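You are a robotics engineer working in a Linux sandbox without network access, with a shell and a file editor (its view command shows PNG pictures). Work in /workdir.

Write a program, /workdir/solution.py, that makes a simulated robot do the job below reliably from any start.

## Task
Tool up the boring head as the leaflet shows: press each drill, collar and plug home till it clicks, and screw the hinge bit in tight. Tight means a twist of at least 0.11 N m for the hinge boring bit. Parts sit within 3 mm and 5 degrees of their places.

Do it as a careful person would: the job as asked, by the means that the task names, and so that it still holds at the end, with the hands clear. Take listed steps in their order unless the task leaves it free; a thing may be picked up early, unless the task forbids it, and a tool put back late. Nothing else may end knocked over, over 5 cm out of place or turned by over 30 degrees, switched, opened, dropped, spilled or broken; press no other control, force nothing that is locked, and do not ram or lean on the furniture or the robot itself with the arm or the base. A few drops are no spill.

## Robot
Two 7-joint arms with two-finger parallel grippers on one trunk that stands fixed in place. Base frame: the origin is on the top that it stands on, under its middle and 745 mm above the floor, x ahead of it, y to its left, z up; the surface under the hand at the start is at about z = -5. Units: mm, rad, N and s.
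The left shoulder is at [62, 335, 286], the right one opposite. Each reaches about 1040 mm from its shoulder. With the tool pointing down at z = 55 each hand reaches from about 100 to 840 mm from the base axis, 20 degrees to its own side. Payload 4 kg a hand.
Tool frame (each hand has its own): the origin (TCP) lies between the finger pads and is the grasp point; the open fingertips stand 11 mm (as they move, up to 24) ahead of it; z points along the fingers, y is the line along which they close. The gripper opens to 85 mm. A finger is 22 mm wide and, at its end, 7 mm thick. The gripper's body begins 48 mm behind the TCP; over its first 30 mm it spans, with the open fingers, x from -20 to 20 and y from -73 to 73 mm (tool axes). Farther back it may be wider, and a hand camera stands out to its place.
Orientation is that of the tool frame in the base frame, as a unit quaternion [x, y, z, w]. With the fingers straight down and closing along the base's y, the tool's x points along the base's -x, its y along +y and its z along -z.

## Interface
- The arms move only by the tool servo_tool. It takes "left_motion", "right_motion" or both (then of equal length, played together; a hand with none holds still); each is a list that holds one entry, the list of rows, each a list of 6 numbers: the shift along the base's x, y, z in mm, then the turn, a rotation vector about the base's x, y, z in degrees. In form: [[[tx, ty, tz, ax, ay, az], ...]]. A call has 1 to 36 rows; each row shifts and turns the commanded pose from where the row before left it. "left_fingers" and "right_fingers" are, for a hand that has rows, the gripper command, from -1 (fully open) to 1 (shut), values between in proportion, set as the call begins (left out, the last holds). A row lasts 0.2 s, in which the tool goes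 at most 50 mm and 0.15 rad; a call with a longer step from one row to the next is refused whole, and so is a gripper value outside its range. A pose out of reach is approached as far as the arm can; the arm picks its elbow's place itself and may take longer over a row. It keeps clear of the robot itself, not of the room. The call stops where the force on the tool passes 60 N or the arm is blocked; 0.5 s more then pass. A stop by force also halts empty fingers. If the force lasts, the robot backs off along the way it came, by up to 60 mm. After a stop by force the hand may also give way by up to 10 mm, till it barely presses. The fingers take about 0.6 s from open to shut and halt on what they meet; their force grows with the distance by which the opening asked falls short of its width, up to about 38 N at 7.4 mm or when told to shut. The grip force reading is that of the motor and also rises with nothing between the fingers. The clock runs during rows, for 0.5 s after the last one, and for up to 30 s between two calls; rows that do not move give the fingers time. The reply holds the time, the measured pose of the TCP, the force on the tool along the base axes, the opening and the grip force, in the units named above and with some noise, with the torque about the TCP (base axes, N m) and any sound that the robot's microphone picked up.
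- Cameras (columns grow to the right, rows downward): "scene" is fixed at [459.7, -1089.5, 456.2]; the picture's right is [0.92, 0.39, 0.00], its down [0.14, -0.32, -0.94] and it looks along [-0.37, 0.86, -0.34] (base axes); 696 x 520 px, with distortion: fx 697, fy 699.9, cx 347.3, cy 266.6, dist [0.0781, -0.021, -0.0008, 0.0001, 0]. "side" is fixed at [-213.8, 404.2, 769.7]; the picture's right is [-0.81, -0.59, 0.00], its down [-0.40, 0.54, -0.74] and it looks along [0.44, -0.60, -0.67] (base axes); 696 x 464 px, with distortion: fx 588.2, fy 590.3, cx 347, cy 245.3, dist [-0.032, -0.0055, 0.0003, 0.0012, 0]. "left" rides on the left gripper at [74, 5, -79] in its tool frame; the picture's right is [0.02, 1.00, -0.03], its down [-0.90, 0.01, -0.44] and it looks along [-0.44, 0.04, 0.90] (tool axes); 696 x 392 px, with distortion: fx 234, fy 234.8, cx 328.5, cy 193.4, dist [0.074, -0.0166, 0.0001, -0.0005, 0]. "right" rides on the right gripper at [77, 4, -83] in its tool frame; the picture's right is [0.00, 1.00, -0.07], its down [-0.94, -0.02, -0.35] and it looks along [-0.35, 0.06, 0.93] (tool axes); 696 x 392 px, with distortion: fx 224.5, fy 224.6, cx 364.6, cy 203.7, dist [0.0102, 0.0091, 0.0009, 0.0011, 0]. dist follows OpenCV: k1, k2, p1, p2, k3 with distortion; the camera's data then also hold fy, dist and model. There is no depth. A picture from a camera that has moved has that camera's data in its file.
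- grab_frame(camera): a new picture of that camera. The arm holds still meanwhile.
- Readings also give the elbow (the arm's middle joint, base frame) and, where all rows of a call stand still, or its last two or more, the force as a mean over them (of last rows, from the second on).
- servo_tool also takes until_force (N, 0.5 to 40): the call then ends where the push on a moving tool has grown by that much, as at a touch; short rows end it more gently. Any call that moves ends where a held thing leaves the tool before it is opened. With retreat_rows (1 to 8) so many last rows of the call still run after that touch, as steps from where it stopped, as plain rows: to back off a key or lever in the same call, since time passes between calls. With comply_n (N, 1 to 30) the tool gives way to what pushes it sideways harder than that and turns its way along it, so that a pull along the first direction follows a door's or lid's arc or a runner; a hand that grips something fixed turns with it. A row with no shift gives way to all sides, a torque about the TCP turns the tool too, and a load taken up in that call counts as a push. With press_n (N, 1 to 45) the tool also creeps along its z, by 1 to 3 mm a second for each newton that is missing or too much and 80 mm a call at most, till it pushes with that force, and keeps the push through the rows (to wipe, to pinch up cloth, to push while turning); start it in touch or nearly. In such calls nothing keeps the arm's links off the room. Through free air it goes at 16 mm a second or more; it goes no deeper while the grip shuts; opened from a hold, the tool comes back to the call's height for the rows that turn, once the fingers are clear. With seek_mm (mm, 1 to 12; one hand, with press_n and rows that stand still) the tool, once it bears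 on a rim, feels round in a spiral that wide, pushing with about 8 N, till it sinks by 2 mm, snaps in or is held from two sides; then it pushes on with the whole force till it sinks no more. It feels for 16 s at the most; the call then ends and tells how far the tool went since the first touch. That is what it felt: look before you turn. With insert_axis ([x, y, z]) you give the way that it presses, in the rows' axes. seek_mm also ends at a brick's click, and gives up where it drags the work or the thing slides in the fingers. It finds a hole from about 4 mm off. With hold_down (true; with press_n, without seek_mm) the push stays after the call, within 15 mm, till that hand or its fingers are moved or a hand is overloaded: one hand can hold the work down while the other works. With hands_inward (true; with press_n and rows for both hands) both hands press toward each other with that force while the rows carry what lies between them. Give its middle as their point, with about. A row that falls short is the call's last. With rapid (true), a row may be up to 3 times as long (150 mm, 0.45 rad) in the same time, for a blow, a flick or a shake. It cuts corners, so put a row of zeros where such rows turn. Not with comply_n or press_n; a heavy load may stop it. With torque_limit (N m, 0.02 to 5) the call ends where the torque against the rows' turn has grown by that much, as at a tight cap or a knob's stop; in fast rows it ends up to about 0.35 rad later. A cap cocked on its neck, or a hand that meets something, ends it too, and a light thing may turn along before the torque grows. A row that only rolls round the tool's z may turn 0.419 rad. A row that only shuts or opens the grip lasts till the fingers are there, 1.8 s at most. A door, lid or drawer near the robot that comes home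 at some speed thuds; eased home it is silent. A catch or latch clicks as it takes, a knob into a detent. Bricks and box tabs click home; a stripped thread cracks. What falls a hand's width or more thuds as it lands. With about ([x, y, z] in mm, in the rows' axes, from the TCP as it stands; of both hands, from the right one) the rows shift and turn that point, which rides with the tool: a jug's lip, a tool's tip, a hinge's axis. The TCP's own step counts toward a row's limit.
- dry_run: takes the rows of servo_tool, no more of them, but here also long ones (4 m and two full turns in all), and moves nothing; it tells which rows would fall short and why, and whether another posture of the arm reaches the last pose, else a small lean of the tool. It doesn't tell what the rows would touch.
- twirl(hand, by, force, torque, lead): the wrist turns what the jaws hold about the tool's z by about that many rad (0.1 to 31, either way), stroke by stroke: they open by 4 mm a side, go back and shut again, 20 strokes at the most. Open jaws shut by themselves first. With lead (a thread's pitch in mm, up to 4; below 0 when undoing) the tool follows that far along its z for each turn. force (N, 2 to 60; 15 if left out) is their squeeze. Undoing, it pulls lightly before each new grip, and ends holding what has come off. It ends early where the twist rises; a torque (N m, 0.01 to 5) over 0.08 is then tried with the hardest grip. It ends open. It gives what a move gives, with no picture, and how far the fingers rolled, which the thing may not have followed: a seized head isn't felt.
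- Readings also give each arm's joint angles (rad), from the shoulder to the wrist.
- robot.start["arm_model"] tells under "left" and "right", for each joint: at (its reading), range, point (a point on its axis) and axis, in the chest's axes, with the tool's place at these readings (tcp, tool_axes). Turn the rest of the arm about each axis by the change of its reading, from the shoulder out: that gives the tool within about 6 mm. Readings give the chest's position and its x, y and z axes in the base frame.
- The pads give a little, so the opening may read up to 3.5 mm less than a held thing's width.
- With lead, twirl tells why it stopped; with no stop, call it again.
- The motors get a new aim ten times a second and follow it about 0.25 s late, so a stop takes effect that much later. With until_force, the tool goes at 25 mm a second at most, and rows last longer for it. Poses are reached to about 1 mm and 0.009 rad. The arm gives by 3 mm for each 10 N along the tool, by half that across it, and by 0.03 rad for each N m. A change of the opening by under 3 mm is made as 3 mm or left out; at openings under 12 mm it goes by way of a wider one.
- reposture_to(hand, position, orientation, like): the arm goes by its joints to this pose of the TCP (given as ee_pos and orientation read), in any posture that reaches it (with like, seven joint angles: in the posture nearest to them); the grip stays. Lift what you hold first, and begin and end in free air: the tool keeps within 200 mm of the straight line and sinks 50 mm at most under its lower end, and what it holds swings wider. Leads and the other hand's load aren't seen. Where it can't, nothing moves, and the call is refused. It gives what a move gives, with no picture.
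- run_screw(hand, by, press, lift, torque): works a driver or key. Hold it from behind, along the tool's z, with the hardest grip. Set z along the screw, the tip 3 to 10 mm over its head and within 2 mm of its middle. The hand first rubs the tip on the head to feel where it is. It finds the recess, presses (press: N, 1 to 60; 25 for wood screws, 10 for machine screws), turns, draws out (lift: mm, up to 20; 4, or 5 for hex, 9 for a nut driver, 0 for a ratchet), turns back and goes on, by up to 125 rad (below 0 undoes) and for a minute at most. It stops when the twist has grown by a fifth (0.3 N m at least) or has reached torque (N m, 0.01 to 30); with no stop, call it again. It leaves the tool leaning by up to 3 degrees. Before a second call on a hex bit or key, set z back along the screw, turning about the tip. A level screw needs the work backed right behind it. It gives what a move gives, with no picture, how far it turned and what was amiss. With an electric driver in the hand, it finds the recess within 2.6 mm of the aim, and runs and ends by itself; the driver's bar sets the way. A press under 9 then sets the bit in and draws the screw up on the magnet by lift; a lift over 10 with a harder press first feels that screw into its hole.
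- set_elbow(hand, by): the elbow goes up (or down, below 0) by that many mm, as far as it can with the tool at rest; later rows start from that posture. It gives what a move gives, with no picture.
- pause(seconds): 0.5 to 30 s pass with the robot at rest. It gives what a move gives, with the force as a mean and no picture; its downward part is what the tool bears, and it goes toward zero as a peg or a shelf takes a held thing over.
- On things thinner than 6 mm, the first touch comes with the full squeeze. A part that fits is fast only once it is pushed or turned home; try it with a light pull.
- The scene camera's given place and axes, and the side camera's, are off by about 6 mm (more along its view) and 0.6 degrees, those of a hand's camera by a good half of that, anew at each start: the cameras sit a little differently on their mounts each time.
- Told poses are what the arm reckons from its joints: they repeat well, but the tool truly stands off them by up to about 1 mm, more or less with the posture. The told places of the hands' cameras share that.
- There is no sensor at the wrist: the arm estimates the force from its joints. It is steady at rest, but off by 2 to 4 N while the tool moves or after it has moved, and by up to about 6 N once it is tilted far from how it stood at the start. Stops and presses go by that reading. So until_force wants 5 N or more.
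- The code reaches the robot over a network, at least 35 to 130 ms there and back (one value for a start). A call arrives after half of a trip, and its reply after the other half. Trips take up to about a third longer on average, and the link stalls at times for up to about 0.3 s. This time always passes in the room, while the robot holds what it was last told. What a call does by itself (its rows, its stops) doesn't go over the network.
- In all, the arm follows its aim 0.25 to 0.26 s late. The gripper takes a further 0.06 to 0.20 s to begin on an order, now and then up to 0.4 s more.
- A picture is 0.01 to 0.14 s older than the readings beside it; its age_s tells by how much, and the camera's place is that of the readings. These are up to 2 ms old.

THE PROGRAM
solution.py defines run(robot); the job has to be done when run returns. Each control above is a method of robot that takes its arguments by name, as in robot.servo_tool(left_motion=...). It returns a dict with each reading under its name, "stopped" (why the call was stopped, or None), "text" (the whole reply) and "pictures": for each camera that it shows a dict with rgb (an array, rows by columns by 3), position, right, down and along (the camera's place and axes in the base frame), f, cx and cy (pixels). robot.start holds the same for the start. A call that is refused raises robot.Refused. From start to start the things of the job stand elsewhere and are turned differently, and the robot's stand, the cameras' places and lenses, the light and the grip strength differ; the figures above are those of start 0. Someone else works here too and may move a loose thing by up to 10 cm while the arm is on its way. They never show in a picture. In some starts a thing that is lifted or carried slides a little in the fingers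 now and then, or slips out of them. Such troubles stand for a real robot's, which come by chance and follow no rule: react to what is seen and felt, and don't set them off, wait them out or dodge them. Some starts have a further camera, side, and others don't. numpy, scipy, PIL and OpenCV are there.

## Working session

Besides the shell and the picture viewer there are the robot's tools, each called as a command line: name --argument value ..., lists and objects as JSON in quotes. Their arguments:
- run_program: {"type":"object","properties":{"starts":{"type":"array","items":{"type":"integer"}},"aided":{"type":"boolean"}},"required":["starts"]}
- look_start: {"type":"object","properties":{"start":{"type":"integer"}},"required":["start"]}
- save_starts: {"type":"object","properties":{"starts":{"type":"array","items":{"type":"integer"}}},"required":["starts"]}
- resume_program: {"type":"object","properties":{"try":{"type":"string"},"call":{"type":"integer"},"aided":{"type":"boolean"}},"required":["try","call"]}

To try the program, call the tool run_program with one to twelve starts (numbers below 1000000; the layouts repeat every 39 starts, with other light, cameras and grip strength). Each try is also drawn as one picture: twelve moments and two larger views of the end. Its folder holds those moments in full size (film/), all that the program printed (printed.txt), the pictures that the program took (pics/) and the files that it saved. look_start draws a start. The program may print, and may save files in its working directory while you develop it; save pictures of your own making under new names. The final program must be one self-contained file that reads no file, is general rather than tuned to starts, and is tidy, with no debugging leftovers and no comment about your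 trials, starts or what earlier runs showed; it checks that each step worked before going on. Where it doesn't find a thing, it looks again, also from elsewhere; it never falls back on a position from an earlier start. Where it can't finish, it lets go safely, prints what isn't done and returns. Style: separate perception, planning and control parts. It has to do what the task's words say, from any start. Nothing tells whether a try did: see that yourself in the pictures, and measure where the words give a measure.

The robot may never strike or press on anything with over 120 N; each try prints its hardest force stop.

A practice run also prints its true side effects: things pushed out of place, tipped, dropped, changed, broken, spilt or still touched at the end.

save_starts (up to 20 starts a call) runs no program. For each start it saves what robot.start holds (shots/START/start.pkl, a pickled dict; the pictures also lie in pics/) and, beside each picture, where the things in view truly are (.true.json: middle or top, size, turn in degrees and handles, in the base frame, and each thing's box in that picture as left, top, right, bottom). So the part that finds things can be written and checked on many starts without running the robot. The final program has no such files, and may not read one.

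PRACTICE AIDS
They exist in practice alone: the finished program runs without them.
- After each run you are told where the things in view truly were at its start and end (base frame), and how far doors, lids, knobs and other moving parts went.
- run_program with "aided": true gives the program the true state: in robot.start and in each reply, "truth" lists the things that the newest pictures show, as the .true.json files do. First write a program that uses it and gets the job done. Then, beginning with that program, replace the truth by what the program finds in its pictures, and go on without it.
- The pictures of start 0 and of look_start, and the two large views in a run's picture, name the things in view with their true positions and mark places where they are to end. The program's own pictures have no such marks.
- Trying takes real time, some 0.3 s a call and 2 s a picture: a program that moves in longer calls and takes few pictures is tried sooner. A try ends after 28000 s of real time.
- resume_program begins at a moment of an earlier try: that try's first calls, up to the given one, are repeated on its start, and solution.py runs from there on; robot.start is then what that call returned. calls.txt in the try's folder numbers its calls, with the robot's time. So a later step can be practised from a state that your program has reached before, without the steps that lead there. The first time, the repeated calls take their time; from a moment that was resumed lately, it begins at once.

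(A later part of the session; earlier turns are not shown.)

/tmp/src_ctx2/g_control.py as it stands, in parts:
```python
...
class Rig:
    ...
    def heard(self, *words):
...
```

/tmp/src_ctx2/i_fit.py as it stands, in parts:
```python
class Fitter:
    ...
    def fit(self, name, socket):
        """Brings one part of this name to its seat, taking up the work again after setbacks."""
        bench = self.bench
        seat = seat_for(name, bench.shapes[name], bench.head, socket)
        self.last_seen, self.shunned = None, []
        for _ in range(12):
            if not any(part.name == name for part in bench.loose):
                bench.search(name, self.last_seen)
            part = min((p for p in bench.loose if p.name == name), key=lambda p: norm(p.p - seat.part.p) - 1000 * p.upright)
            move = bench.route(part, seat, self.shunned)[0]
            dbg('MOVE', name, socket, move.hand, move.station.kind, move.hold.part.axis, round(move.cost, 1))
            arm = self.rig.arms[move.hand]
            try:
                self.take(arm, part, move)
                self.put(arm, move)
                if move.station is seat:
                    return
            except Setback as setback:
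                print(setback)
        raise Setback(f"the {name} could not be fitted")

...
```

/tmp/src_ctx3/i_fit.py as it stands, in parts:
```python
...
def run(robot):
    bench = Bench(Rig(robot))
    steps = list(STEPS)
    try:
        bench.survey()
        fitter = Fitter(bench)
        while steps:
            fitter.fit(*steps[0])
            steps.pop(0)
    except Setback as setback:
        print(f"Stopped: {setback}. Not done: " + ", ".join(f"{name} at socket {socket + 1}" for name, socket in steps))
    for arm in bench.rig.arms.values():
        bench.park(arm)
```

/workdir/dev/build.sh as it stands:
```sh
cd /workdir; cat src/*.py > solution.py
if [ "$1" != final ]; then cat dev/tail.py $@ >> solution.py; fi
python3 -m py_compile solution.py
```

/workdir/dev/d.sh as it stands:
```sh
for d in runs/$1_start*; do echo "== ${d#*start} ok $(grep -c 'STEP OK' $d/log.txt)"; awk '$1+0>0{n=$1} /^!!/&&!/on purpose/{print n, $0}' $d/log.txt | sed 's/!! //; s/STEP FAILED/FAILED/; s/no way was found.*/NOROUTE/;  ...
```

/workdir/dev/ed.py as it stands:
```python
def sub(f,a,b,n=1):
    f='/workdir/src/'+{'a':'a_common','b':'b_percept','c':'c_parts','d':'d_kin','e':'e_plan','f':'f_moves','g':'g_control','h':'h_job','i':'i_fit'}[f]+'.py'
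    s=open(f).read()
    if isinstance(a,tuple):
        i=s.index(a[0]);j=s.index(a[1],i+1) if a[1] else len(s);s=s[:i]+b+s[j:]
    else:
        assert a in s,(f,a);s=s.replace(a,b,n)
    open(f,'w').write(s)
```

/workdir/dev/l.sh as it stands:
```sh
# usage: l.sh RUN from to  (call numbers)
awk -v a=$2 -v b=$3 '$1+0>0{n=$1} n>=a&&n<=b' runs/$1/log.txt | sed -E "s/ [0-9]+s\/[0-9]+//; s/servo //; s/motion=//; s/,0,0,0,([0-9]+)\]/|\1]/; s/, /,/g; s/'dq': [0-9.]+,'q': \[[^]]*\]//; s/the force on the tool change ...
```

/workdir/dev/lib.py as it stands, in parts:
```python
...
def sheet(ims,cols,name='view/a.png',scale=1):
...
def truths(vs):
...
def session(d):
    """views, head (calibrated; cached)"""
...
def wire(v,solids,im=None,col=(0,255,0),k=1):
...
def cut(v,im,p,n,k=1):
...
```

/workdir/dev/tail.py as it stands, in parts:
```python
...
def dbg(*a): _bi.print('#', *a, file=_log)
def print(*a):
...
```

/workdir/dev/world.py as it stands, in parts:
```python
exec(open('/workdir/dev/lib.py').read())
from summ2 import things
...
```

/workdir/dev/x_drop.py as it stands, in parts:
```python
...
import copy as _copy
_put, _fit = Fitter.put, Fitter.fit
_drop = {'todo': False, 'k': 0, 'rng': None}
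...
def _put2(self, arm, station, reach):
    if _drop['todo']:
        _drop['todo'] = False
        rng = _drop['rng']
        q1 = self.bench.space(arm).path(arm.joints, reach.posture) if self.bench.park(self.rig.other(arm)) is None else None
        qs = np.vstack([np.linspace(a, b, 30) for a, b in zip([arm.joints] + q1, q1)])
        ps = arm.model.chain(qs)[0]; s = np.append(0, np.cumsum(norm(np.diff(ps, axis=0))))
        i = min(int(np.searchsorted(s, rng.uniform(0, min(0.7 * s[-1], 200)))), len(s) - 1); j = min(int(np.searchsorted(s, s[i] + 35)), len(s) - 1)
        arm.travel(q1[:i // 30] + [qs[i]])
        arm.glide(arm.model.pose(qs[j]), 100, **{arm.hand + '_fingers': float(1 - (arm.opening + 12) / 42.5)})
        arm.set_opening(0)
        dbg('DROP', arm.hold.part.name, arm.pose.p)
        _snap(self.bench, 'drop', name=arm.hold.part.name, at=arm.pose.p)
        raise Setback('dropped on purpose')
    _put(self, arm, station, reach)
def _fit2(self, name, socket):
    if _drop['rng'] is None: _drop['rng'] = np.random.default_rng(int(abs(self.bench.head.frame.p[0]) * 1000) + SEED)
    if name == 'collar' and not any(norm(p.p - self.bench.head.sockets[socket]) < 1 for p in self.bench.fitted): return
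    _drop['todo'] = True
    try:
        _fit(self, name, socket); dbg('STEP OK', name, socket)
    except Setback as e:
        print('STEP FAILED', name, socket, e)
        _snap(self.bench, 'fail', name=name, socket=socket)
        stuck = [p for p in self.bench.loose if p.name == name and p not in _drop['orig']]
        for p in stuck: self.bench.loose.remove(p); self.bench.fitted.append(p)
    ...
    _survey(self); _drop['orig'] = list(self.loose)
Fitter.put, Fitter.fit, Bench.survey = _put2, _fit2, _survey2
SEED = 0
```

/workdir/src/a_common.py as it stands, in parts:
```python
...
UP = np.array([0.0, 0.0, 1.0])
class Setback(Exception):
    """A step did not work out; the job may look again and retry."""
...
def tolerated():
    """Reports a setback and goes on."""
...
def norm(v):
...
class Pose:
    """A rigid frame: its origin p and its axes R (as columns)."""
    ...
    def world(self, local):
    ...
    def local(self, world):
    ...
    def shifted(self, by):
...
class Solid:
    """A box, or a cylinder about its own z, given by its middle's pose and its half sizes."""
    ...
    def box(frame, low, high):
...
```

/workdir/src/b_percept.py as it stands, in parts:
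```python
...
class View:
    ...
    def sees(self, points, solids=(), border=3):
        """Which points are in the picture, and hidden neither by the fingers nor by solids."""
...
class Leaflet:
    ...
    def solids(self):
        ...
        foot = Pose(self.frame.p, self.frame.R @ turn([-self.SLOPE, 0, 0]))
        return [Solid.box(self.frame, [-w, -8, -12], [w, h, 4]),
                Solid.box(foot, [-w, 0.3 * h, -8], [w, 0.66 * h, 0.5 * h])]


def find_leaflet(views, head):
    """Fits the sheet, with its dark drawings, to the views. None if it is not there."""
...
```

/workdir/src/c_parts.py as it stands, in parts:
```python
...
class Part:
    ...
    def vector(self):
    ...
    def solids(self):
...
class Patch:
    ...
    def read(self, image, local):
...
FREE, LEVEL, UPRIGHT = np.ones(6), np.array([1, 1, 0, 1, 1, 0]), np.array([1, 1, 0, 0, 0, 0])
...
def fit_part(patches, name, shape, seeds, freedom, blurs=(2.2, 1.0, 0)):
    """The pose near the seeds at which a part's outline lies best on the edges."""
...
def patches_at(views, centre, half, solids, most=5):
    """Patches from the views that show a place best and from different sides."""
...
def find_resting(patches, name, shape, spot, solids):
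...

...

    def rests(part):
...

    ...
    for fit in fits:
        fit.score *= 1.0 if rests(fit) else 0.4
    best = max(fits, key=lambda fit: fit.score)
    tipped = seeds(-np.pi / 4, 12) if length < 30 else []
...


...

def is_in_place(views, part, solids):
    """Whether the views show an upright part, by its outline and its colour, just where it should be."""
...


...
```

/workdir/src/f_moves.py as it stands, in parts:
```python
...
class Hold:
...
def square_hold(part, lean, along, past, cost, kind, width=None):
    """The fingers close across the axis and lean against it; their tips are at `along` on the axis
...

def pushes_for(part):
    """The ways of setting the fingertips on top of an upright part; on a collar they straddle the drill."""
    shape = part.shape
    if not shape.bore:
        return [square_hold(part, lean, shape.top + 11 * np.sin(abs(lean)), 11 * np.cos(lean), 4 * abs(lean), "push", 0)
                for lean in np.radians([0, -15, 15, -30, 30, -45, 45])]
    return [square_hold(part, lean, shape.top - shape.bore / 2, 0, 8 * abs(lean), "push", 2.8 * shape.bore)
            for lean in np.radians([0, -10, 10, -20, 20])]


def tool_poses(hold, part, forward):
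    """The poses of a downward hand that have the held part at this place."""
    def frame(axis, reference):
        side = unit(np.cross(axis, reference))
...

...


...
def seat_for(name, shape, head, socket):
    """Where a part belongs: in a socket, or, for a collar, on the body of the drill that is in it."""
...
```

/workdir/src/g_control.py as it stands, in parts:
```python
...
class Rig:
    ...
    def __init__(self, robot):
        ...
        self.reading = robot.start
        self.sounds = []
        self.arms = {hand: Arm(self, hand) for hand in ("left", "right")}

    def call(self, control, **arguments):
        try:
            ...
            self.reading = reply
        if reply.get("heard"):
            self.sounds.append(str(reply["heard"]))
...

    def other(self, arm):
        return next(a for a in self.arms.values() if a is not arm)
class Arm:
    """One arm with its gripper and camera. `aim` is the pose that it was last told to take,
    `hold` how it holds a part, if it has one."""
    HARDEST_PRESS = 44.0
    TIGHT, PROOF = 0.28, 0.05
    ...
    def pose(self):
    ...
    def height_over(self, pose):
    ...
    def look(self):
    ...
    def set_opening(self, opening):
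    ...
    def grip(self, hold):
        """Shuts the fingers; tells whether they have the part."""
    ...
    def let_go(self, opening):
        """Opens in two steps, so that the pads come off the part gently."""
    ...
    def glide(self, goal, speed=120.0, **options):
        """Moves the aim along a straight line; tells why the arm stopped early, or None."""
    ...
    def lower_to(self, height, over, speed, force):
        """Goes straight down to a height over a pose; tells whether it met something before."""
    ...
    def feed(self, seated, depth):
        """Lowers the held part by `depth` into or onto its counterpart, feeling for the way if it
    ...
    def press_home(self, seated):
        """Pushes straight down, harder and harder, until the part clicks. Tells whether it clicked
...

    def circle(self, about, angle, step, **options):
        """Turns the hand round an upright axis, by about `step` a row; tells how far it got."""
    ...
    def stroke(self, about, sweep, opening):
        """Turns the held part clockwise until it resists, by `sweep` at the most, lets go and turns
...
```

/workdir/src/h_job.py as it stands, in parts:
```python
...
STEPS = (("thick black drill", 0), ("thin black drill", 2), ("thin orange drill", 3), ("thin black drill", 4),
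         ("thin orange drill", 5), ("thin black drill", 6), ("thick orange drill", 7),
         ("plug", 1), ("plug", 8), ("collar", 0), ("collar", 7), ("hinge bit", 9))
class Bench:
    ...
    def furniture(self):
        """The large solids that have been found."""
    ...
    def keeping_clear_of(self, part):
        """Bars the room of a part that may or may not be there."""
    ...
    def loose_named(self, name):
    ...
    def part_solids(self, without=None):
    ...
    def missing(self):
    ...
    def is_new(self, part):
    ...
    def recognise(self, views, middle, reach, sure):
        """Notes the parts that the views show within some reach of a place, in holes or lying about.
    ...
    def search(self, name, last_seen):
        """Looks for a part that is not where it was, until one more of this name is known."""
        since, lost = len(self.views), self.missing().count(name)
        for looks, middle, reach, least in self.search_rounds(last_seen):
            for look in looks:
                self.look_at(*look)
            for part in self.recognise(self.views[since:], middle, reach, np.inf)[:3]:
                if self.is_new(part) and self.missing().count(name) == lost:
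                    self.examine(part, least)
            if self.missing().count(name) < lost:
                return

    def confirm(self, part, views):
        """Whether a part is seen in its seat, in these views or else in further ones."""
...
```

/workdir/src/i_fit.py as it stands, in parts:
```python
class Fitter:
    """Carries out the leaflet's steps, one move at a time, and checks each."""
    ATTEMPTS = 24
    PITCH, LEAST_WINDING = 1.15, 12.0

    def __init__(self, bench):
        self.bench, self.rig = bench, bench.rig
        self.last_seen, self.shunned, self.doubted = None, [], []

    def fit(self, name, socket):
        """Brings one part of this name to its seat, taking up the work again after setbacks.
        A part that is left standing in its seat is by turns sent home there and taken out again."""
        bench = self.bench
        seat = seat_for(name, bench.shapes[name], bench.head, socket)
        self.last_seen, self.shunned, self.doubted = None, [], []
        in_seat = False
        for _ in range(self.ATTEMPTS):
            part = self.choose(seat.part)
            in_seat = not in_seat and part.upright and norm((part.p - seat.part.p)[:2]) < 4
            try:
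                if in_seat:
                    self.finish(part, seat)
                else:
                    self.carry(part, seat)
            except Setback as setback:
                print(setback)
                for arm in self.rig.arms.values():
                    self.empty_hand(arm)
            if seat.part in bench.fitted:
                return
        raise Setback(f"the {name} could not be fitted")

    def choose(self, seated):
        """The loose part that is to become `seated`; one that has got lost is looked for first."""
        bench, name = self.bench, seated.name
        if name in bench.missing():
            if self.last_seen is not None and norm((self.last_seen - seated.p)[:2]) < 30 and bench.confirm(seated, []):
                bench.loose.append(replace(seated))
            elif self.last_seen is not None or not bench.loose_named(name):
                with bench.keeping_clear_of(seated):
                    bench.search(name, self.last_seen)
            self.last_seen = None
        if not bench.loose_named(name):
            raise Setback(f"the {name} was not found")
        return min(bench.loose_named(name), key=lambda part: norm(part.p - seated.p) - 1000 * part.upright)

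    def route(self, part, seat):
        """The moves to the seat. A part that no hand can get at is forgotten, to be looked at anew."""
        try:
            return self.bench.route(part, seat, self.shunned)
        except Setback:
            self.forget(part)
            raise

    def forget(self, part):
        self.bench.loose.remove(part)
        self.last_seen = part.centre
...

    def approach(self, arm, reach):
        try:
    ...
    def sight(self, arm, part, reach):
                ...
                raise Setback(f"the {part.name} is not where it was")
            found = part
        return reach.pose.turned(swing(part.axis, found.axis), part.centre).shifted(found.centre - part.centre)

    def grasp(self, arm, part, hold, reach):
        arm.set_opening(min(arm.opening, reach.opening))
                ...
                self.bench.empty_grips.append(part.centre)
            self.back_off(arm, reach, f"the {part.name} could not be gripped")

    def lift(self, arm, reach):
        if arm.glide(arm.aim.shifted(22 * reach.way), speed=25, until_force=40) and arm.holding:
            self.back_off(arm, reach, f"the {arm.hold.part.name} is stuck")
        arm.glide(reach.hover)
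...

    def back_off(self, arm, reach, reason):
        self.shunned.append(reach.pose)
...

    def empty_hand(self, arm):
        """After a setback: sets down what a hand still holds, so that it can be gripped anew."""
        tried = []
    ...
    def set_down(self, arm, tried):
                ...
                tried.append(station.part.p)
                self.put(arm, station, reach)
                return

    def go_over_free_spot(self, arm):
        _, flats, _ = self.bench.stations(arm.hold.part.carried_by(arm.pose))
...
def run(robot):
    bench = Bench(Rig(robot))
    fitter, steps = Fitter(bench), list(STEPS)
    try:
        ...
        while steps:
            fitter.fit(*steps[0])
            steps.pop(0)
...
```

```bash
cd /workdir && cat > dev/t.py <<'EOF'
exec(open('/workdir/dev/lib.py').read())
d='runs/023_start1';vs,H=session(d)
LF=find_leaflet(vs[1:3] if len(vs)>3 else vs,H) or find_leaflet(vs[:4],H)
print(LF.frame.p,LF.scale,H.vector())
P=np.array([315,-135,5.]);print('plug in leaflet frame',LF.frame.local(P), H.frame.local(P), LF.frame.local([297,-150,3.6]))
so=LF.solids()+H.solids()
late=[(norm(v.pose.p-P),i) for i,v in enumerate(vs) if i>103 and v.sees(P[None],so,15)[0]]
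print(len(late),sorted(late)[:5])
ims=[cut(vs[i],wire(vs[i],LF.solids(),k=2),P,260,2) for _,i in sorted(late)[:6:2]]+[cut(vs[i],wire(vs[i],LF.solids(),k=1),[297,-150,3.6],260,1) for i in (53,56,65)]
sheet(ims,3)
for i in (20,50,56,100,104): print(i,[t['centre'] for v in vs[i-3:i+3] for t in v.meta['truth'] if 'plug' in t['name']][:4])
EOF
python3 dev/t.py
```

```text
[ 323.16 -119.43    2.22] 1.0136989857490255 [ 168.11 -243.24   81.1    -1.45    0.92]
plug in leaflet frame [13.71 -3.1  10.93] [-89.32 159.1  -76.1 ] [ 24.95 -14.59  28.04]
41 [(np.float64(156.7979276295816), 128), (np.float64(168.95668345949966), 114), (np.float64(169.2927513890509), 125), (np.float64(169.45168954453405), 109), (np.float64(169.6318235819768), 150)]
20 [[164.0, -65.0, 15.0], [238.0, -207.0, 6.0], [164.0, -65.0, 15.0], [238.0, -207.0, 6.0]]
50 [[164.0, -65.0, 15.0], [238.0, -207.0, 6.0], [164.0, -65.0, 15.0], [238.0, -207.0, 6.0]]
56 [[164.0, -65.0, 15.0], [315.0, -135.0, 6.0], [164.0, -65.0, 15.0], [315.0, -135.0, 6.0]]
100 [[164.0, -65.0, 15.0], [315.0, -135.0, 5.0], [164.0, -65.0, 15.0], [315.0, -135.0, 5.0]]
104 [[164.0, -65.0, 15.0], [315.0, -135.0, 5.0], [164.0, -65.0, 15.0], [315.0, -135.0, 5.0]]
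```

View /workdir/view/a.png

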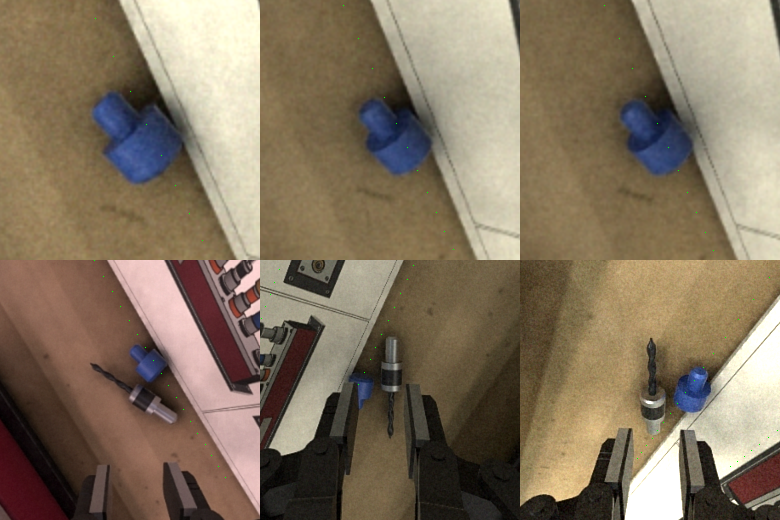

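```bash
cd /workdir && awk '$1+0>0{n=$1} n>705&&/# candidate/{print n, $0}' runs/023_start1/log.txt | head -8 | cut -c1-130; cat > dev/t.py <<'EOF'
exec(open('/workdir/dev/lib.py').read())
d='runs/023_start1';vs,H=session(d)
for sel in (vs[1:3],vs[:3],vs[:25],vs[106:130]):
    LF=find_leaflet(sel[:12],H);print(LF and (LF.frame.p,LF.scale,np.degrees(np.arctan2(LF.frame.R[1,0],LF.frame.R[0,0]))))
print([t for t in truths(vs[:3]) if 'leaf' in t['name']])
EOF
python3 dev/t.py
```

```text
714 # candidate plug 0.2 [ 314.58 -134.94    5.44] [ 0.43 -0.9   0.  ] [-0.73 -0.33]
732 # candidate plug 0.2 [ 314.71 -135.17    5.44] [ 0.44 -0.9   0.  ] [-0.74 -0.43]
776 # candidate plug 0.2 [ 314.74 -135.15    5.44] [ 0.44 -0.9   0.  ] [-0.7  -0.43]
806 # candidate plug 0.2 [ 314.69 -135.13    5.44] [ 0.44 -0.9   0.  ] [-0.73 -0.45]
897 # candidate plug 0.2 [ 314.74 -135.15    5.44] [ 0.45 -0.89  0.  ] [-0.73 -0.45]
999 # candidate plug 0.3 [ 314.49 -137.32    8.21] [0. 0. 1.] [-0.79 -0.62]
1085 # candidate plug 0.22 [ 314.86 -135.06    5.44] [ 0.45 -0.89  0.  ] [-0.75 -0.48]
(array([ 323.16, -119.43,    2.22]), 1.0136989857490255, np.float64(-78.86614775690423))
(array([ 322.87, -119.  ,    2.22]), 1.013603871261048, np.float64(-79.03724026573603))
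(array([ 322.93, -119.3 ,    2.22]), 1.016567303526822, np.float64(-78.8954695515618))
(array([ 323.27, -118.98,    2.22]), 1.021977369079257, np.float64(-78.99240663611926))
[{'name': 'boring head leaflet', 'centre': [414.0, -101.0, 124.0], 'size': [406.0, 186.0, 256.0], 'yaw': -79.0, 'tilt': 0, 'foot_top_z': [-4.0, 253.0]}]
```

```bash
cd /workdir && sh dev/l.sh 023_start34 325 345 140
```

```text
325 LOOK right view 48
# again thick orange drill 0.38 [-0.09  0.64  0.  ] 0.0
326 r [0,0,-47|3] -> [489.7,-453.0,69.4] F [-0.9,-0.3,0.3] o 30.8 
327 LOOK right view 49
# again thick orange drill 0.36 [0.22 1.56 0.  ] 0.0
328 r [0.2,1,-3|2] -> [490.3,-452.1,65.8] F [-1.0,-0.3,0.5] o 30.8 
329 r [0,0,-22|6] until_f=8 -> [489.7,-452.6,44.2] F [0.7,0.0,1.2] o 30.8 
330 r [0,0,0|1] fingers=1.0 -> [489.8,-452.6,44.2] F [0.6,0.2,1.3] o 14.4 
331 r [0,0,22|6] until_f=40 -> [489.9,-452.2,66.5] F [-0.5,-1.1,-0.6] o 14.4 {slid: ([-1,-1,11],1)}
332 r [-0.2,-1,50|4] -> [490.0,-453.0,116.3] F [-0.5,0.4,-0.5] o 14.4 {slid: ([0,0,11],1)}
333 repos r  -> [316.4,-195.3,178.2] F [-1.1,-1.4,-1.3] o 14.4 {slid: ([-1,0,11],1),}
334 r [0,0,-47|11] until_f=8 -> [317.7,-194.9,132.8] F [-0.4,0.2,-0.4] o 14.4 {stopped: touch,slid: ([0,0,11],0)}
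335 r [0,0,-17.6|10] until_f=6 -> [317.0,-194.6,119.0] F [-0.3,-0.4,1.9] o 14.4 {stopped: touch,slid: ([0,0,11],0)}
336 r [0,0,0|3] press_n=9 seek_mm=3 insert_=[0,0,-1] -> [317.8,-195.2,118.8] F [-1.6,-0.1,1.0] o 14.4 {stopped: it sank and bears again,or i
   TEXT right joints allow a turn about the tools z of: [6.283,-2.618] | the right tool went since the first touch: [0.4,-0.8,0.2] | stopped
337 r [0,0,-3.6|3] until_f=6 -> [317.7,-195.2,118.8] F [-1.3,-0.5,0.9] o 14.4 {stopped: touch,slid: ([-1,-1,11],0)}
338 r [0,0,0|3] press_n=9 seek_mm=6 insert_=[0,0,-1] -> [316.3,-194.4,118.8] F [-0.1,-1.6,1.5] o 14.4 {stopped: it sank and bears again,or i
   TEXT right joints allow a turn about the tools z of: [6.283,-2.618] | the right tool went since the first touch: [-1.1,0.8,0.1] | stopped
339 r [0,0,-3.6|3] until_f=6 -> [316.3,-194.4,118.8] F [-0.5,-1.7,0.6] o 14.4 {stopped: touch,slid: ([-1,0,11],0)}
340 r [1,-0.7,59.3,0.1,0.3,0.1,9] -> [316.8,-195.5,177.5] F [-1.2,0.8,-1.3] o 14.4 {slid: ([0,0,11],0)}
!! the thick orange drill did not go in
341 LOOK right view 50
# in hand thick orange drill 0.13 0.31 [ 9.17 -0.04  0.53 -1.84]
342 repos r  -> [427.0,-373.6,113.2] F [-0.9,0.4,-0.4] o 14.4 {slid: ([-1,-1,2],4),}
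343 r [0,0,-35|8] until_f=8 -> [426.2,-373.3,78.1] F [-1.5,-1.2,-0.1] o 14.4 {slid: ([-1,-1,2],4)}
344 r [0,0,-16|10] until_f=6 -> [426.9,-374.5,70.5] F [-0.9,-1.5,-0.5] o 14.4 {stopped: touch,slid: ([-1,0,1],4)}
345 r [0,0,0|3] press_n=9 seek_mm=3 insert_=[0,0,-1] -> [425.0,-374.5,55.2] F [-0.2,-1.6,0.8] o 14.4 {stopped: it sank and bears again,or is
   TEXT right joints allow a turn about the tools z of: [6.283,-1.745] | the right tool went since the first touch: [-1.7,-0.4,-0.4] | stopp
```

```bash
cd /workdir && PYTHONPATH=dev python3 - <<'EOF'
from ed import sub
sub('b', "[Solid.box(self.frame, [-w, -8, -12], [w, h, 4]),", "[Solid.box(self.frame, [-w, -2, -12], [w, h, 2.5]),")
sub('c', "        fit.score *= 1.0 if rests(fit) else 0.4\n", "        fit.score -= 0.0 if rests(fit) else 0.16\n")
sub('c', '''def is_in_place(views''', '''def is_gone(views, part, solids):
    """Whether the views show clearly that a part is no longer where it was."""
    patches = patches_at(views, part.centre, 62, solids)
    return len(patches) > 1 and fit_part(patches, part.name, part.shape, part.vector(), FREE, (1.0, 0)).score < 0.15


def is_in_place(views''')
sub('f', ('def pushes_for(part):', 'def tool_poses'), '''def pushes_for(part):
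    """The ways of setting the fingertips on an upright part: on a plug's top, or, astride the
    flute, on a collar or on a drill's shoulder."""
    shape = part.shape
    if part.name == "plug":
        return [square_hold(part, lean, shape.top + 11 * np.sin(abs(lean)), 11 * np.cos(lean), 4 * abs(lean), "push", 0)
                for lean in np.radians([0, -15, 15, -30, 30, -45, 45])]
    height, flute = (shape.top - shape.bore / 2, shape.bore) if shape.bore else shape.sections[-1, ::2]
    return [square_hold(part, lean, height + 5 * abs(lean), 0, 8 * abs(lean), "push", 2 * flute + 3.3)
            for lean in np.radians([0, -10, 10, -20, 20, -28, 28])]


''')
sub('g', ('        self.sounds = []\n', '        self.arms'), '        self.clicks = 0\n')
sub('g', ('        if reply.get("heard"):', '    def other'), '''        heard = str(reply.get("heard"))
        self.clicks += heard.count("snap") + heard.count("click") - heard.count("pop")
        return reply

    @property
    def clicked(self):
        """Whether more parts have clicked home than have popped out since the count was last cleared."""
        return self.clicks > 0

''')
sub('g', "HARDEST_PRESS = 44.0", "HARDEST_PRESS = 50.0")
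sub('g', ('        for _ in range(12):\n            force', '    def circle'), '''        for _ in range(24):
            force = self.read("force")[2]
            if self.rig.clicked or norm(self.read("force")) > self.HARDEST_PRESS or self.height_over(seated) < -6:
                break
            self.glide(self.aim.shifted(-(3.0 if force < 36 else 1.5) * UP), speed=10)
        self.glide(Pose(np.append(self.aim.p[:2], self.pose.p[2]), self.aim.R))
        return self.rig.clicked or force > self.HARDEST_PRESS / 3

''')
sub('h', '''            for part in self.recognise(self.views[since:], middle, reach, np.inf)[:3]:
                if self.is_new(part) and self.missing().count(name) == lost:
''', '''            views = self.views[since:]
            self.loose = [part for part in self.loose if norm((part.p - middle)[:2]) > reach
                          or not is_gone(views, part, self.furniture() + self.part_solids(part))]
            for part in self.recognise(views, middle, reach, np.inf)[:3]:
                if self.is_new(part) and (len(self.loose_named(name)) <= known or part.score > 0.33):
''')
sub('h', "        since, lost = len(self.views), self.missing().count(name)\n", "        since, known = len(self.views), len(self.loose_named(name))\n")
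sub('h', "            if self.missing().count(name) < lost:\n", "            dbg('missing', self.missing())\n            if len(self.loose_named(name)) > known:\n")
sub('i', ('class Fitter:', '        in_seat = False'), '''class Fitter:
    """Carries out one of the leaflet's steps, a move at a time, and checks each. It remembers where
    the part was last seen, which tool poses have failed, and at which places a close look missed it."""
    ATTEMPTS = 24
    PITCH, LEAST_WINDING = 1.15, 12.0

    def __init__(self, bench, name, socket):
        self.bench, self.rig, self.name = bench, bench.rig, name
        self.seat = seat_for(name, bench.shapes[name], bench.head, socket)
        self.last_seen, self.shunned, self.doubted = None, [], []
        self.wound = 0.0

    def fit(self):
        """Brings a part to the seat, taking up the work again after setbacks. A part that is left
        standing in the seat is by turns sent home there and taken out again."""
        self.rig.clicks = 0
''')
sub('i', ('        for _ in range(self.ATTEMPTS):', '    def approach'), '''        for _ in range(self.ATTEMPTS):
            part = self.choose()
            in_seat = not in_seat and part.upright and norm((part.p - self.seat.part.p)[:2]) < 4
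            with tolerated():
                if self.finish(part) if in_seat else self.carry(part):
                    self.bench.fitted.append(self.seat.part)
                    return
            for arm in self.rig.arms.values():
                self.empty_hand(arm)
        raise Setback(f"the {self.name} could not be fitted")

    def choose(self):
        """The loose part to go on with; one that has got lost is looked for first."""
        bench, name, seated = self.bench, self.name, self.seat.part
        if name in bench.missing():
            if self.last_seen is not None and norm((self.last_seen - seated.p)[:2]) < 30 and bench.confirm(seated, []):
                bench.loose.append(replace(seated))
            elif self.last_seen is not None or not bench.loose_named(name):
                with bench.keeping_clear_of(seated):
                    bench.search(name, self.last_seen)
        self.last_seen = None
        if not bench.loose_named(name):
            raise Setback(f"the {name} was not found")
        return min(bench.loose_named(name), key=lambda part: norm(part.p - seated.p) - 1000 * part.upright)

    def route(self, part):
        """The moves to the seat. A part that no hand can get at is forgotten, to be looked at anew."""
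        try:
            return self.bench.route(part, self.seat, self.shunned)
        except Setback:
            self.forget(part)
            raise

    def forget(self, part):
        self.bench.loose.remove(part)
        self.last_seen = part.centre

    def carry(self, part):
        """Makes the next move on a part's route. Tells whether the part is then home."""
        move = self.route(part)[0]
        dbg('MOVE', part.name, move.hand, move.station.kind, move.hold.kind, move.hold.part.axis, round(move.cost, 1))
        arm, station = self.rig.arms[move.hand], move.station
        self.grasp(arm, part, move.hold, move.take)
        self.lift(arm, move.take)
        if station.kind == "thread":
            self.bring(arm, station, move.put)
            self.wound = 0.0
            return self.screw(arm, move.put)
        self.put(arm, station, move.put)
        if station.kind == "seat":
            if self.rig.clicked and self.bench.confirm(station.part, [arm.look()]):
                return True
            self.doubted.append(station.part.centre)
        self.bench.loose.append(replace(station.part))
        return False

    def finish(self, part):
        """Grips a part anew where it stands in the seat, and sends it home. Tells whether it then is."""
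        dbg('FINISH', part.name)
        move = self.route(part)[-1]
        arm, reach = self.rig.arms[move.hand], move.put
        self.grasp(arm, part, move.hold, replace(reach, pose=reach.pose.shifted(2.5 * UP)))
        if self.seat.kind == "thread":
            return self.screw(arm, reach)
        arm.press_home(reach.pose)
        arm.let_go(reach.opening)
        arm.glide(reach.hover)
        return self.rig.clicked or self.push_home()

''')
sub('i', 'self.back_off(arm, reach, f"the {part.name} could not be gripped")', 'self.back_off(arm, reach, "could not be gripped")')
sub('i', 'self.back_off(arm, reach, f"the {arm.hold.part.name} is stuck")', 'self.back_off(arm, reach, "is stuck")')
sub('i', ('    def back_off', '    def empty_hand'), '''    def back_off(self, arm, reach, trouble):
        self.shunned.append(reach.pose)
        arm.let_go(reach.opening)
        arm.glide(reach.hover)
        raise Setback(f"the {self.name} {trouble}")

    def check_hold(self, arm):
        if not arm.holding:
            raise Setback(f"the {self.name} slipped in the fingers")

    def bring(self, arm, station, reach):
        """Carries the held part to just above a station. Gives how deep it is to go in."""
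        self.approach(arm, reach)
        self.check_hold(arm)
        self.last_seen = station.part.centre
        depth = station.depth - (reach.pose.world(arm.hold.part.p) - station.part.p)[2]
        arm.lower_to(depth + 8, reach.pose, 25, 8)
        return depth

    def put(self, arm, station, reach):
        """Leaves the held part at a station, pressed in if that is a seat, and draws the hand back."""
        seated, depth = reach.pose, self.bring(arm, station, reach)
        if station.kind == "flat":
            arm.lower_to(-8, seated, 6, 5)
        elif not arm.feed(seated, depth) or station.kind == "seat" and not arm.press_home(seated):
            self.shunned.append(seated)
            if self.name == "collar" and not arm.holding:
                arm.let_go(reach.opening)  # The fingers may have shut on the drill.
            arm.glide(reach.hover, speed=40)
            raise Setback(f"the {self.name} did not go in")
        elif station.kind == "hole":
            arm.lower_to(0.5, seated, 15, 6)
        dbg('PUT', self.rig.clicked, arm.pose.p - seated.p)
        arm.let_go(reach.opening)
        arm.glide(arm.aim.shifted(reach.hover.p - seated.p))

    def screw(self, arm, reach):
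        """Winds the hinge bit in, stroke by stroke. Tells whether it came to bear well over the twist
        asked for; if it does so early, it has only jammed."""
        arm.lower_to(-4, reach.pose, 8, 6)
        hold, start, before = arm.hold, arm.aim, self.wound
        dbg('touch', arm.height_over(reach.pose))
        tight = False
        for _ in range(int(45 / reach.sweep) + 4):
            if not arm.holding:
                break
            angle, twist = arm.stroke(self.seat.part.p, reach.sweep, reach.opening)
            self.wound += angle
            dbg('stroke', round(angle, 2), round(twist, 2), round(self.wound, 1))
            tight = twist > arm.TIGHT and self.wound > self.LEAST_WINDING
            if tight:
                break
            arm.glide(start.shifted(-min(self.PITCH * (self.wound - before) / (2 * np.pi), 6) * UP))
            arm.grip(hold)
        arm.let_go(reach.opening)
        arm.glide(reach.hover)
        return tight

    def push_home(self):
        """Presses on the part in the seat with the fingertips. Tells whether it clicked."""
        part, planner = self.seat.part, self.bench.planner(None)
        options = [(push.cost + reach.cost, arm, push, reach) for push in pushes_for(part) for arm in self.rig.arms.values()
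                   for reach in [planner.reach(arm.hand, push, part, 0.0, 1.0)] if reach]
        if not options:
            return False
        _, arm, push, reach = min(options, key=lambda option: option[0])
        with self.bench.keeping_clear_of(part):
            self.approach(arm, reach)
        arm.set_opening(reach.opening)
        if not arm.lower_to(8, reach.pose, 25, 6):
            arm.set_opening(push.width)
            arm.press_home(reach.pose)
            dbg('PUSH', part.name, True, self.rig.clicked, arm.height_over(reach.pose))
            arm.glide(arm.aim.shifted(UP))
            arm.set_opening(reach.opening)
        arm.glide(reach.hover)
        return self.rig.clicked

''')
sub('i', '''                self.put(arm, station, reach)
                return
''', '''                self.put(arm, station, reach)
                self.bench.loose.append(station.part)
                return
''')
sub('i', '''    fitter, steps = Fitter(bench), list(STEPS)''', '''    steps = list(STEPS)''')
sub('i', '''fitter.fit(*steps[0])''', '''Fitter(bench, *steps[0]).fit()''')
sub('i', '"""After a setback: sets down what a hand still holds, so', '"""Sets down what a hand still holds after a setback, so')
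EOF
cat src/i_fit.py | sed -n 1,35p
```

```text
class Fitter:
    """Carries out one of the leaflet's steps, a move at a time, and checks each. It remembers where
    the part was last seen, which tool poses have failed, and at which places a close look missed it."""
    ATTEMPTS = 24
    PITCH, LEAST_WINDING = 1.15, 12.0

    def __init__(self, bench, name, socket):
        self.bench, self.rig, self.name = bench, bench.rig, name
        self.seat = seat_for(name, bench.shapes[name], bench.head, socket)
        self.last_seen, self.shunned, self.doubted = None, [], []
        self.wound = 0.0

    def fit(self):
        """Brings a part to the seat, taking up the work again after setbacks. A part that is left
        standing in the seat is by turns sent home there and taken out again."""
        self.rig.clicks = 0
        in_seat = False
        for _ in range(self.ATTEMPTS):
            part = self.choose()
            in_seat = not in_seat and part.upright and norm((part.p - self.seat.part.p)[:2]) < 4
            with tolerated():
                if self.finish(part) if in_seat else self.carry(part):
                    self.bench.fitted.append(self.seat.part)
                    return
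            for arm in self.rig.arms.values():
                self.empty_hand(arm)
        raise Setback(f"the {self.name} could not be fitted")

    def choose(self):
        """The loose part to go on with; one that has got lost is looked for first."""
        bench, name, seated = self.bench, self.name, self.seat.part
        if name in bench.missing():
            if self.last_seen is not None and norm((self.last_seen - seated.p)[:2]) < 30 and bench.confirm(seated, []):
                bench.loose.append(replace(seated))
            elif self.last_seen is not None or not bench.loose_named(name):
```

```bash
cd /workdir && PYTHONPATH=dev python3 - <<'EOF'
from ed import sub
sub('i', "in_seat = not in_seat and part.upright and norm((part.p - self.seat.part.p)[:2]) < 4", "in_seat = not in_seat and self.is_in_seat(part)")
sub('i', '''    def choose(self):''', '''    def is_in_seat(self, part):
        return part.upright and norm((part.p - self.seat.part.p)[:2]) < 4

    def choose(self):''')
sub('i', '''            found = part
        return reach''', '''            found = part
        if self.is_in_seat(part):
            return reach.pose
        return reach''')
sub('i', ('        tight = False\n', '    def push_home'), '''        stalls = 0
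        for _ in range(int(45 / reach.sweep) + 4):
            if not arm.holding:
                break
            angle, twist = arm.stroke(self.seat.part.p, reach.sweep, reach.opening)
            self.wound += angle
            stalls = stalls + 1 if twist > arm.TIGHT else 0
            dbg('stroke', round(angle, 2), round(twist, 2), round(self.wound, 1))
            if stalls >= (1 if self.wound > self.LEAST_WINDING else 3):
                break
            arm.glide(start.shifted(-min(self.PITCH * (self.wound - before) / (2 * np.pi), 6) * UP))
            arm.grip(hold)
        arm.let_go(reach.opening)
        arm.glide(reach.hover)
        return stalls > 0 and self.wound > self.LEAST_WINDING

''')
EOF
cat > dev/x_seat.py <<'EOF'

# ---- practice: leave parts unpressed in their seats, to exercise push_home and the in-seat recovery ----
_press, _screw, _fit = Arm.press_home, Fitter.screw, Fitter.fit
_x = {'k': 0}
def _press2(self, seated):
    if self.hold and _x['todo']:
        _x['todo'] -= 1
        self.lower_to(3, seated, 25, 6)
        return True
    return _press(self, seated)
def _screw2(self, arm, reach):
    if _x.pop('todo', None):
        arm.lower_to(0, reach.pose, 8, 6)
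        arm.let_go(reach.opening); arm.glide(reach.hover)
        raise Setback('left on purpose')
    return _screw(self, arm, reach)
def _fit2(self):
    _x['k'] += 1; _x['todo'] = 1 + ((_x['k'] + int(abs(self.bench.head.frame.p[0]) * 1000)) % 3 > 0)
    _fit(self); dbg('STEP OK', self.name)
Arm.press_home, Fitter.screw, Fitter.fit = _press2, _screw2, _fit2
EOF
python3 - <<'EOF'
s=open('/workdir/dev/x_drop.py').read()
s=s.replace("_put, _fit = Fitter.put, Fitter.fit","_put, _fit = Fitter.bring, Fitter.fit").replace("    _put(self, arm, station, reach)\n","    return _put(self, arm, station, reach)\n")
s=s.replace("def _fit2(self, name, socket):\n","def _fit2(self):\n    name = self.name; socket = int(norm((self.bench.head.sockets - self.seat.part.p)[:, :2]).argmin())\n").replace("_fit(self, name, socket);","_fit(self);").replace("Fitter.put, Fitter.fit, Bench","Fitter.bring, Fitter.fit, Bench").replace("SEED = 0","SEED = 1")
open('/workdir/dev/x_drop.py','w').write(s)
EOF
cat > dev/x_mix.py <<'EOF'

# ---- practice: pick the exercise by the start ----
_run0 = run
def run(robot):
    k = int(round(robot.start['left_ee_pos'][0] * 10)) 
    exec(_SEAT if k % 3 == 0 else _DROP, globals())
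    _run0(robot)
EOF
sh dev/build.sh dev/x_seat.py
```

```text
(no output)
```

run_program --starts '[1,35,36,37]' --aided true

```text
start 1: the program ran to its end; ended at 2199 s after 1318 calls; force stops 0; side effects: none; picture: runs/024_start1/film.png
truly, at the start (base frame, mm): thin black drill middle [97.0, 128.0, 40.0], turned -83.0 degrees; thin orange drill middle [190.0, -618.0, 40.0], turned -83.0 degrees; thin black drill middle [156.0, 136.0, 40.0], turned -83.0 degrees; thin orange drill middle [184.0, -567.0, 40.0], turned -83.0 degrees; thin black drill middle [162.0, 85.0, 40.0], turned -83.0 degrees; thick black drill middle [110.0, 27.0, 40.0], turned -83.0 degrees; thick orange drill middle [236.0, -509.0, 40.0], turned -83.0 degrees; countersink collar middle [233.0, -578.0, 29.0], turned 115.0 degrees; countersink collar middle [233.0, -620.0, 29.0], turned -84.0 degrees; blanking plug middle [164.0, -65.0, 15.0], turned -179.0 degrees; blanking plug middle [238.0, -207.0, 6.0], turned 99.0 degrees; hinge boring bit middle [101.0, 194.0, 9.0], turned 128.0 degrees; boring head leaflet middle [414.0, -101.0, 124.0], turned -79.0 degrees
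truly, at the end (base frame, mm): thin black drill middle [165.0, -220.0, 101.0], turned -69.0 degrees; thin orange drill middle [169.0, -249.0, 101.0], turned 142.0 degrees; thin black drill middle [173.0, -278.0, 101.0], turned 38.0 degrees; thin orange drill middle [162.0, -190.0, 101.0], turned 114.0 degrees; thin black drill middle [158.0, -161.0, 101.0], turned -68.0 degrees; thick black drill middle [151.0, -102.0, 101.0], turned -100.0 degrees; thick orange drill middle [176.0, -308.0, 101.0], turned -12.0 degrees; countersink collar middle [151.0, -102.0, 111.0], turned 162.0 degrees; countersink collar middle [176.0, -308.0, 111.0], turned -131.0 degrees; blanking plug middle [180.0, -337.0, 83.0], turned -37.0 degrees; blanking plug middle [154.0, -132.0, 83.0], turned -68.0 degrees; hinge boring bit middle [101.0, -382.0, 9.0], turned -46.0 degrees
Stopped: the hinge bit could not be fitted. Not done: hinge bit at socket 10

start 35: the program ran to its end; ended at 1483 s after 875 calls; force stops 0; side effects: none; picture: runs/024_start35/film.png
truly, at the start (base frame, mm): thin black drill middle [344.0, -530.0, 44.0], turned -82.0 degrees; thin orange drill middle [352.0, -580.0, 44.0], turned -82.0 degrees; thin black drill middle [396.0, -470.0, 44.0], turned -82.0 degrees; thin orange drill middle [308.0, 122.0, 44.0], turned -82.0 degrees; thin black drill middle [241.0, 164.0, 44.0], turned -82.0 degrees; thick black drill middle [256.0, 63.0, 44.0], turned -82.0 degrees; thick orange drill middle [300.0, 173.0, 44.0], turned -82.0 degrees; countersink collar middle [393.0, -520.0, 32.0], turned -71.0 degrees; countersink collar middle [397.0, -571.0, 32.0], turned -97.0 degrees; blanking plug middle [230.0, -172.0, 9.0], turned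 40.0 degrees; blanking plug middle [249.0, -267.0, 9.0], turned -110.0 degrees; hinge boring bit middle [195.0, 107.0, 11.0], turned -177.0 degrees; boring head leaflet middle [635.0, -228.0, 142.0], turned -91.0 degrees
truly, at the end (base frame, mm): thin black drill middle [326.0, -241.0, 105.0], turned -52.0 degrees; thin orange drill middle [322.0, -212.0, 105.0], turned -66.0 degrees; thin black drill middle [318.0, -183.0, 105.0], turned -36.0 degrees; thin orange drill middle [313.0, -153.0, 105.0], turned -68.0 degrees; thin black drill middle [309.0, -124.0, 105.0], turned -67.0 degrees; thick black drill middle [300.0, -65.0, 105.0], turned -92.0 degrees; thick orange drill middle [331.0, -271.0, 105.0], turned 22.0 degrees; countersink collar middle [300.0, -65.0, 115.0], turned -44.0 degrees; countersink collar middle [331.0, -271.0, 115.0], turned -102.0 degrees; blanking plug middle [305.0, -94.0, 87.0], turned -96.0 degrees; blanking plug middle [335.0, -300.0, 87.0], turned -112.0 degrees; hinge boring bit middle [342.0, -348.0, 100.0], turned 22.0 degrees

start 36: the program ran to its end; ended at 1424 s after 842 calls; force stops 0; side effects: none; picture: runs/024_start36/film.png
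truly, at the start (base frame, mm): thin black drill middle [151.0, 118.0, 45.0], turned -56.0 degrees; thin orange drill middle [70.0, 129.0, 45.0], turned -56.0 degrees; thin black drill middle [122.0, 163.0, 45.0], turned -56.0 degrees; thin orange drill middle [481.0, -379.0, 45.0], turned -56.0 degrees; thin black drill middle [488.0, -503.0, 45.0], turned -56.0 degrees; thick black drill middle [458.0, -458.0, 45.0], turned -56.0 degrees; thick orange drill middle [129.0, 39.0, 45.0], turned -56.0 degrees; countersink collar middle [449.0, -410.0, 33.0], turned -158.0 degrees; countersink collar middle [491.0, -448.0, 33.0], turned -32.0 degrees; blanking plug middle [106.0, 238.0, 8.0], turned -154.0 degrees; blanking plug middle [413.0, -541.0, 8.0], turned -55.0 degrees; hinge boring bit middle [356.0, -8.0, 11.0], turned 100.0 degrees; boring head leaflet middle [639.0, -104.0, 128.0], turned -60.0 degrees
truly, at the end (base frame, mm): thin black drill middle [253.0, -101.0, 109.0], turned -73.0 degrees; thin orange drill middle [271.0, -127.0, 109.0], turned -86.0 degrees; thin black drill middle [288.0, -153.0, 109.0], turned -71.0 degrees; thin orange drill middle [305.0, -179.0, 109.0], turned -42.0 degrees; thin black drill middle [322.0, -205.0, 109.0], turned -41.0 degrees; thick black drill middle [219.0, -49.0, 109.0], turned -101.0 degrees; thick orange drill middle [339.0, -231.0, 109.0], turned -86.0 degrees; countersink collar middle [219.0, -49.0, 119.0], turned -154.0 degrees; countersink collar middle [339.0, -231.0, 119.0], turned -34.0 degrees; blanking plug middle [236.0, -75.0, 90.0], turned -27.0 degrees; blanking plug middle [357.0, -257.0, 90.0], turned -29.0 degrees; hinge boring bit middle [385.0, -299.0, 103.0], turned -69.0 degrees

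start 37: the program ran to its end; ended at 1303 s after 803 calls; force stops 0; side effects: none; picture: runs/024_start37/film.png
truly, at the start (base frame, mm): thin black drill middle [216.0, -528.0, 41.0], turned -100.0 degrees; thin orange drill middle [138.0, -620.0, 41.0], turned -100.0 degrees; thin black drill middle [271.0, 122.0, 41.0], turned -100.0 degrees; thin orange drill middle [253.0, 20.0, 41.0], turned -100.0 degrees; thin black drill middle [322.0, 60.0, 41.0], turned -100.0 degrees; thick black drill middle [331.0, 111.0, 41.0], turned -100.0 degrees; thick orange drill middle [147.0, -569.0, 41.0], turned -100.0 degrees; countersink collar middle [205.0, -567.0, 29.0], turned 69.0 degrees; countersink collar middle [177.0, -602.0, 29.0], turned -103.0 degrees; blanking plug middle [164.0, -213.0, 5.0], turned -56.0 degrees; blanking plug middle [282.0, -633.0, 5.0], turned 62.0 degrees; hinge boring bit middle [170.0, -107.0, 8.0], turned -82.0 degrees; boring head leaflet middle [435.0, -248.0, 125.0], turned -102.0 degrees
truly, at the end (base frame, mm): thin black drill middle [233.0, -231.0, 103.0], turned 34.0 degrees; thin orange drill middle [228.0, -261.0, 103.0], turned 5.0 degrees; thin black drill middle [223.0, -291.0, 103.0], turned -115.0 degrees; thin orange drill middle [239.0, -201.0, 103.0], turned -115.0 degrees; thin black drill middle [244.0, -171.0, 103.0], turned -100.0 degrees; thick black drill middle [255.0, -112.0, 103.0], turned -100.0 degrees; thick orange drill middle [217.0, -320.0, 103.0], turned -10.0 degrees; countersink collar middle [255.0, -112.0, 113.0], turned 71.0 degrees; countersink collar middle [217.0, -320.0, 113.0], turned -62.0 degrees; blanking plug middle [250.0, -142.0, 84.0], turned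 -130.0 degrees; blanking plug middle [212.0, -350.0, 84.0], turned 26.0 degrees; hinge boring bit middle [203.0, -399.0, 97.0], turned 177.0 degrees
```

```bash
cd /workdir && rm dev/x_mix.py; sh dev/d.sh 024 80 40; for d in runs/024_start*; do echo -n "finish $(grep -c '# FINISH' $d/log.txt): "; grep '# PUSH' $d/log.txt | awk '{printf "%s %s %.1f; ", substr($(NF-3),1,4),  substr($(NF-1),1,1), $NF}'; echo; done
```

```text
== 1 ok 11
576 plug moved;586 plug slipped in fingers;643 right arm stopped on its way: held thing left tool; commanded pose is now me;861 hinge bit moved;20 918 NOROUTE;1314 Stopped: hinge bit could not be fitted. Not done: hinge bit at socket 10;
== 35 ok 12
335 orange drill slipped in fingers;350 orange drill moved;
== 36 ok 12
2 495 plug moved;623 collar moved;
== 37 ok 12

finish 12: dril T 1.7; dril T 2.3; dril T 2.4; dril T 2.5; dril T 1.1; plug T 0.7; coll T 1.5; 
finish 12: dril T 2.0; dril T 2.6; dril T 2.6; dril T 2.6; dril T 2.5; plug T 1.1; coll T 0.3; coll T -0.0; 
finish 12: dril T 1.4; dril T 1.8; dril T 1.6; dril T 1.5; dril T 1.6; plug T 0.1; coll T -0.6; coll T -0.5; 
finish 12: dril T 2.7; dril T 2.6; dril T 2.5; dril T 2.7; plug T 1.2; plug T 1.2; coll T 2.2; 
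```

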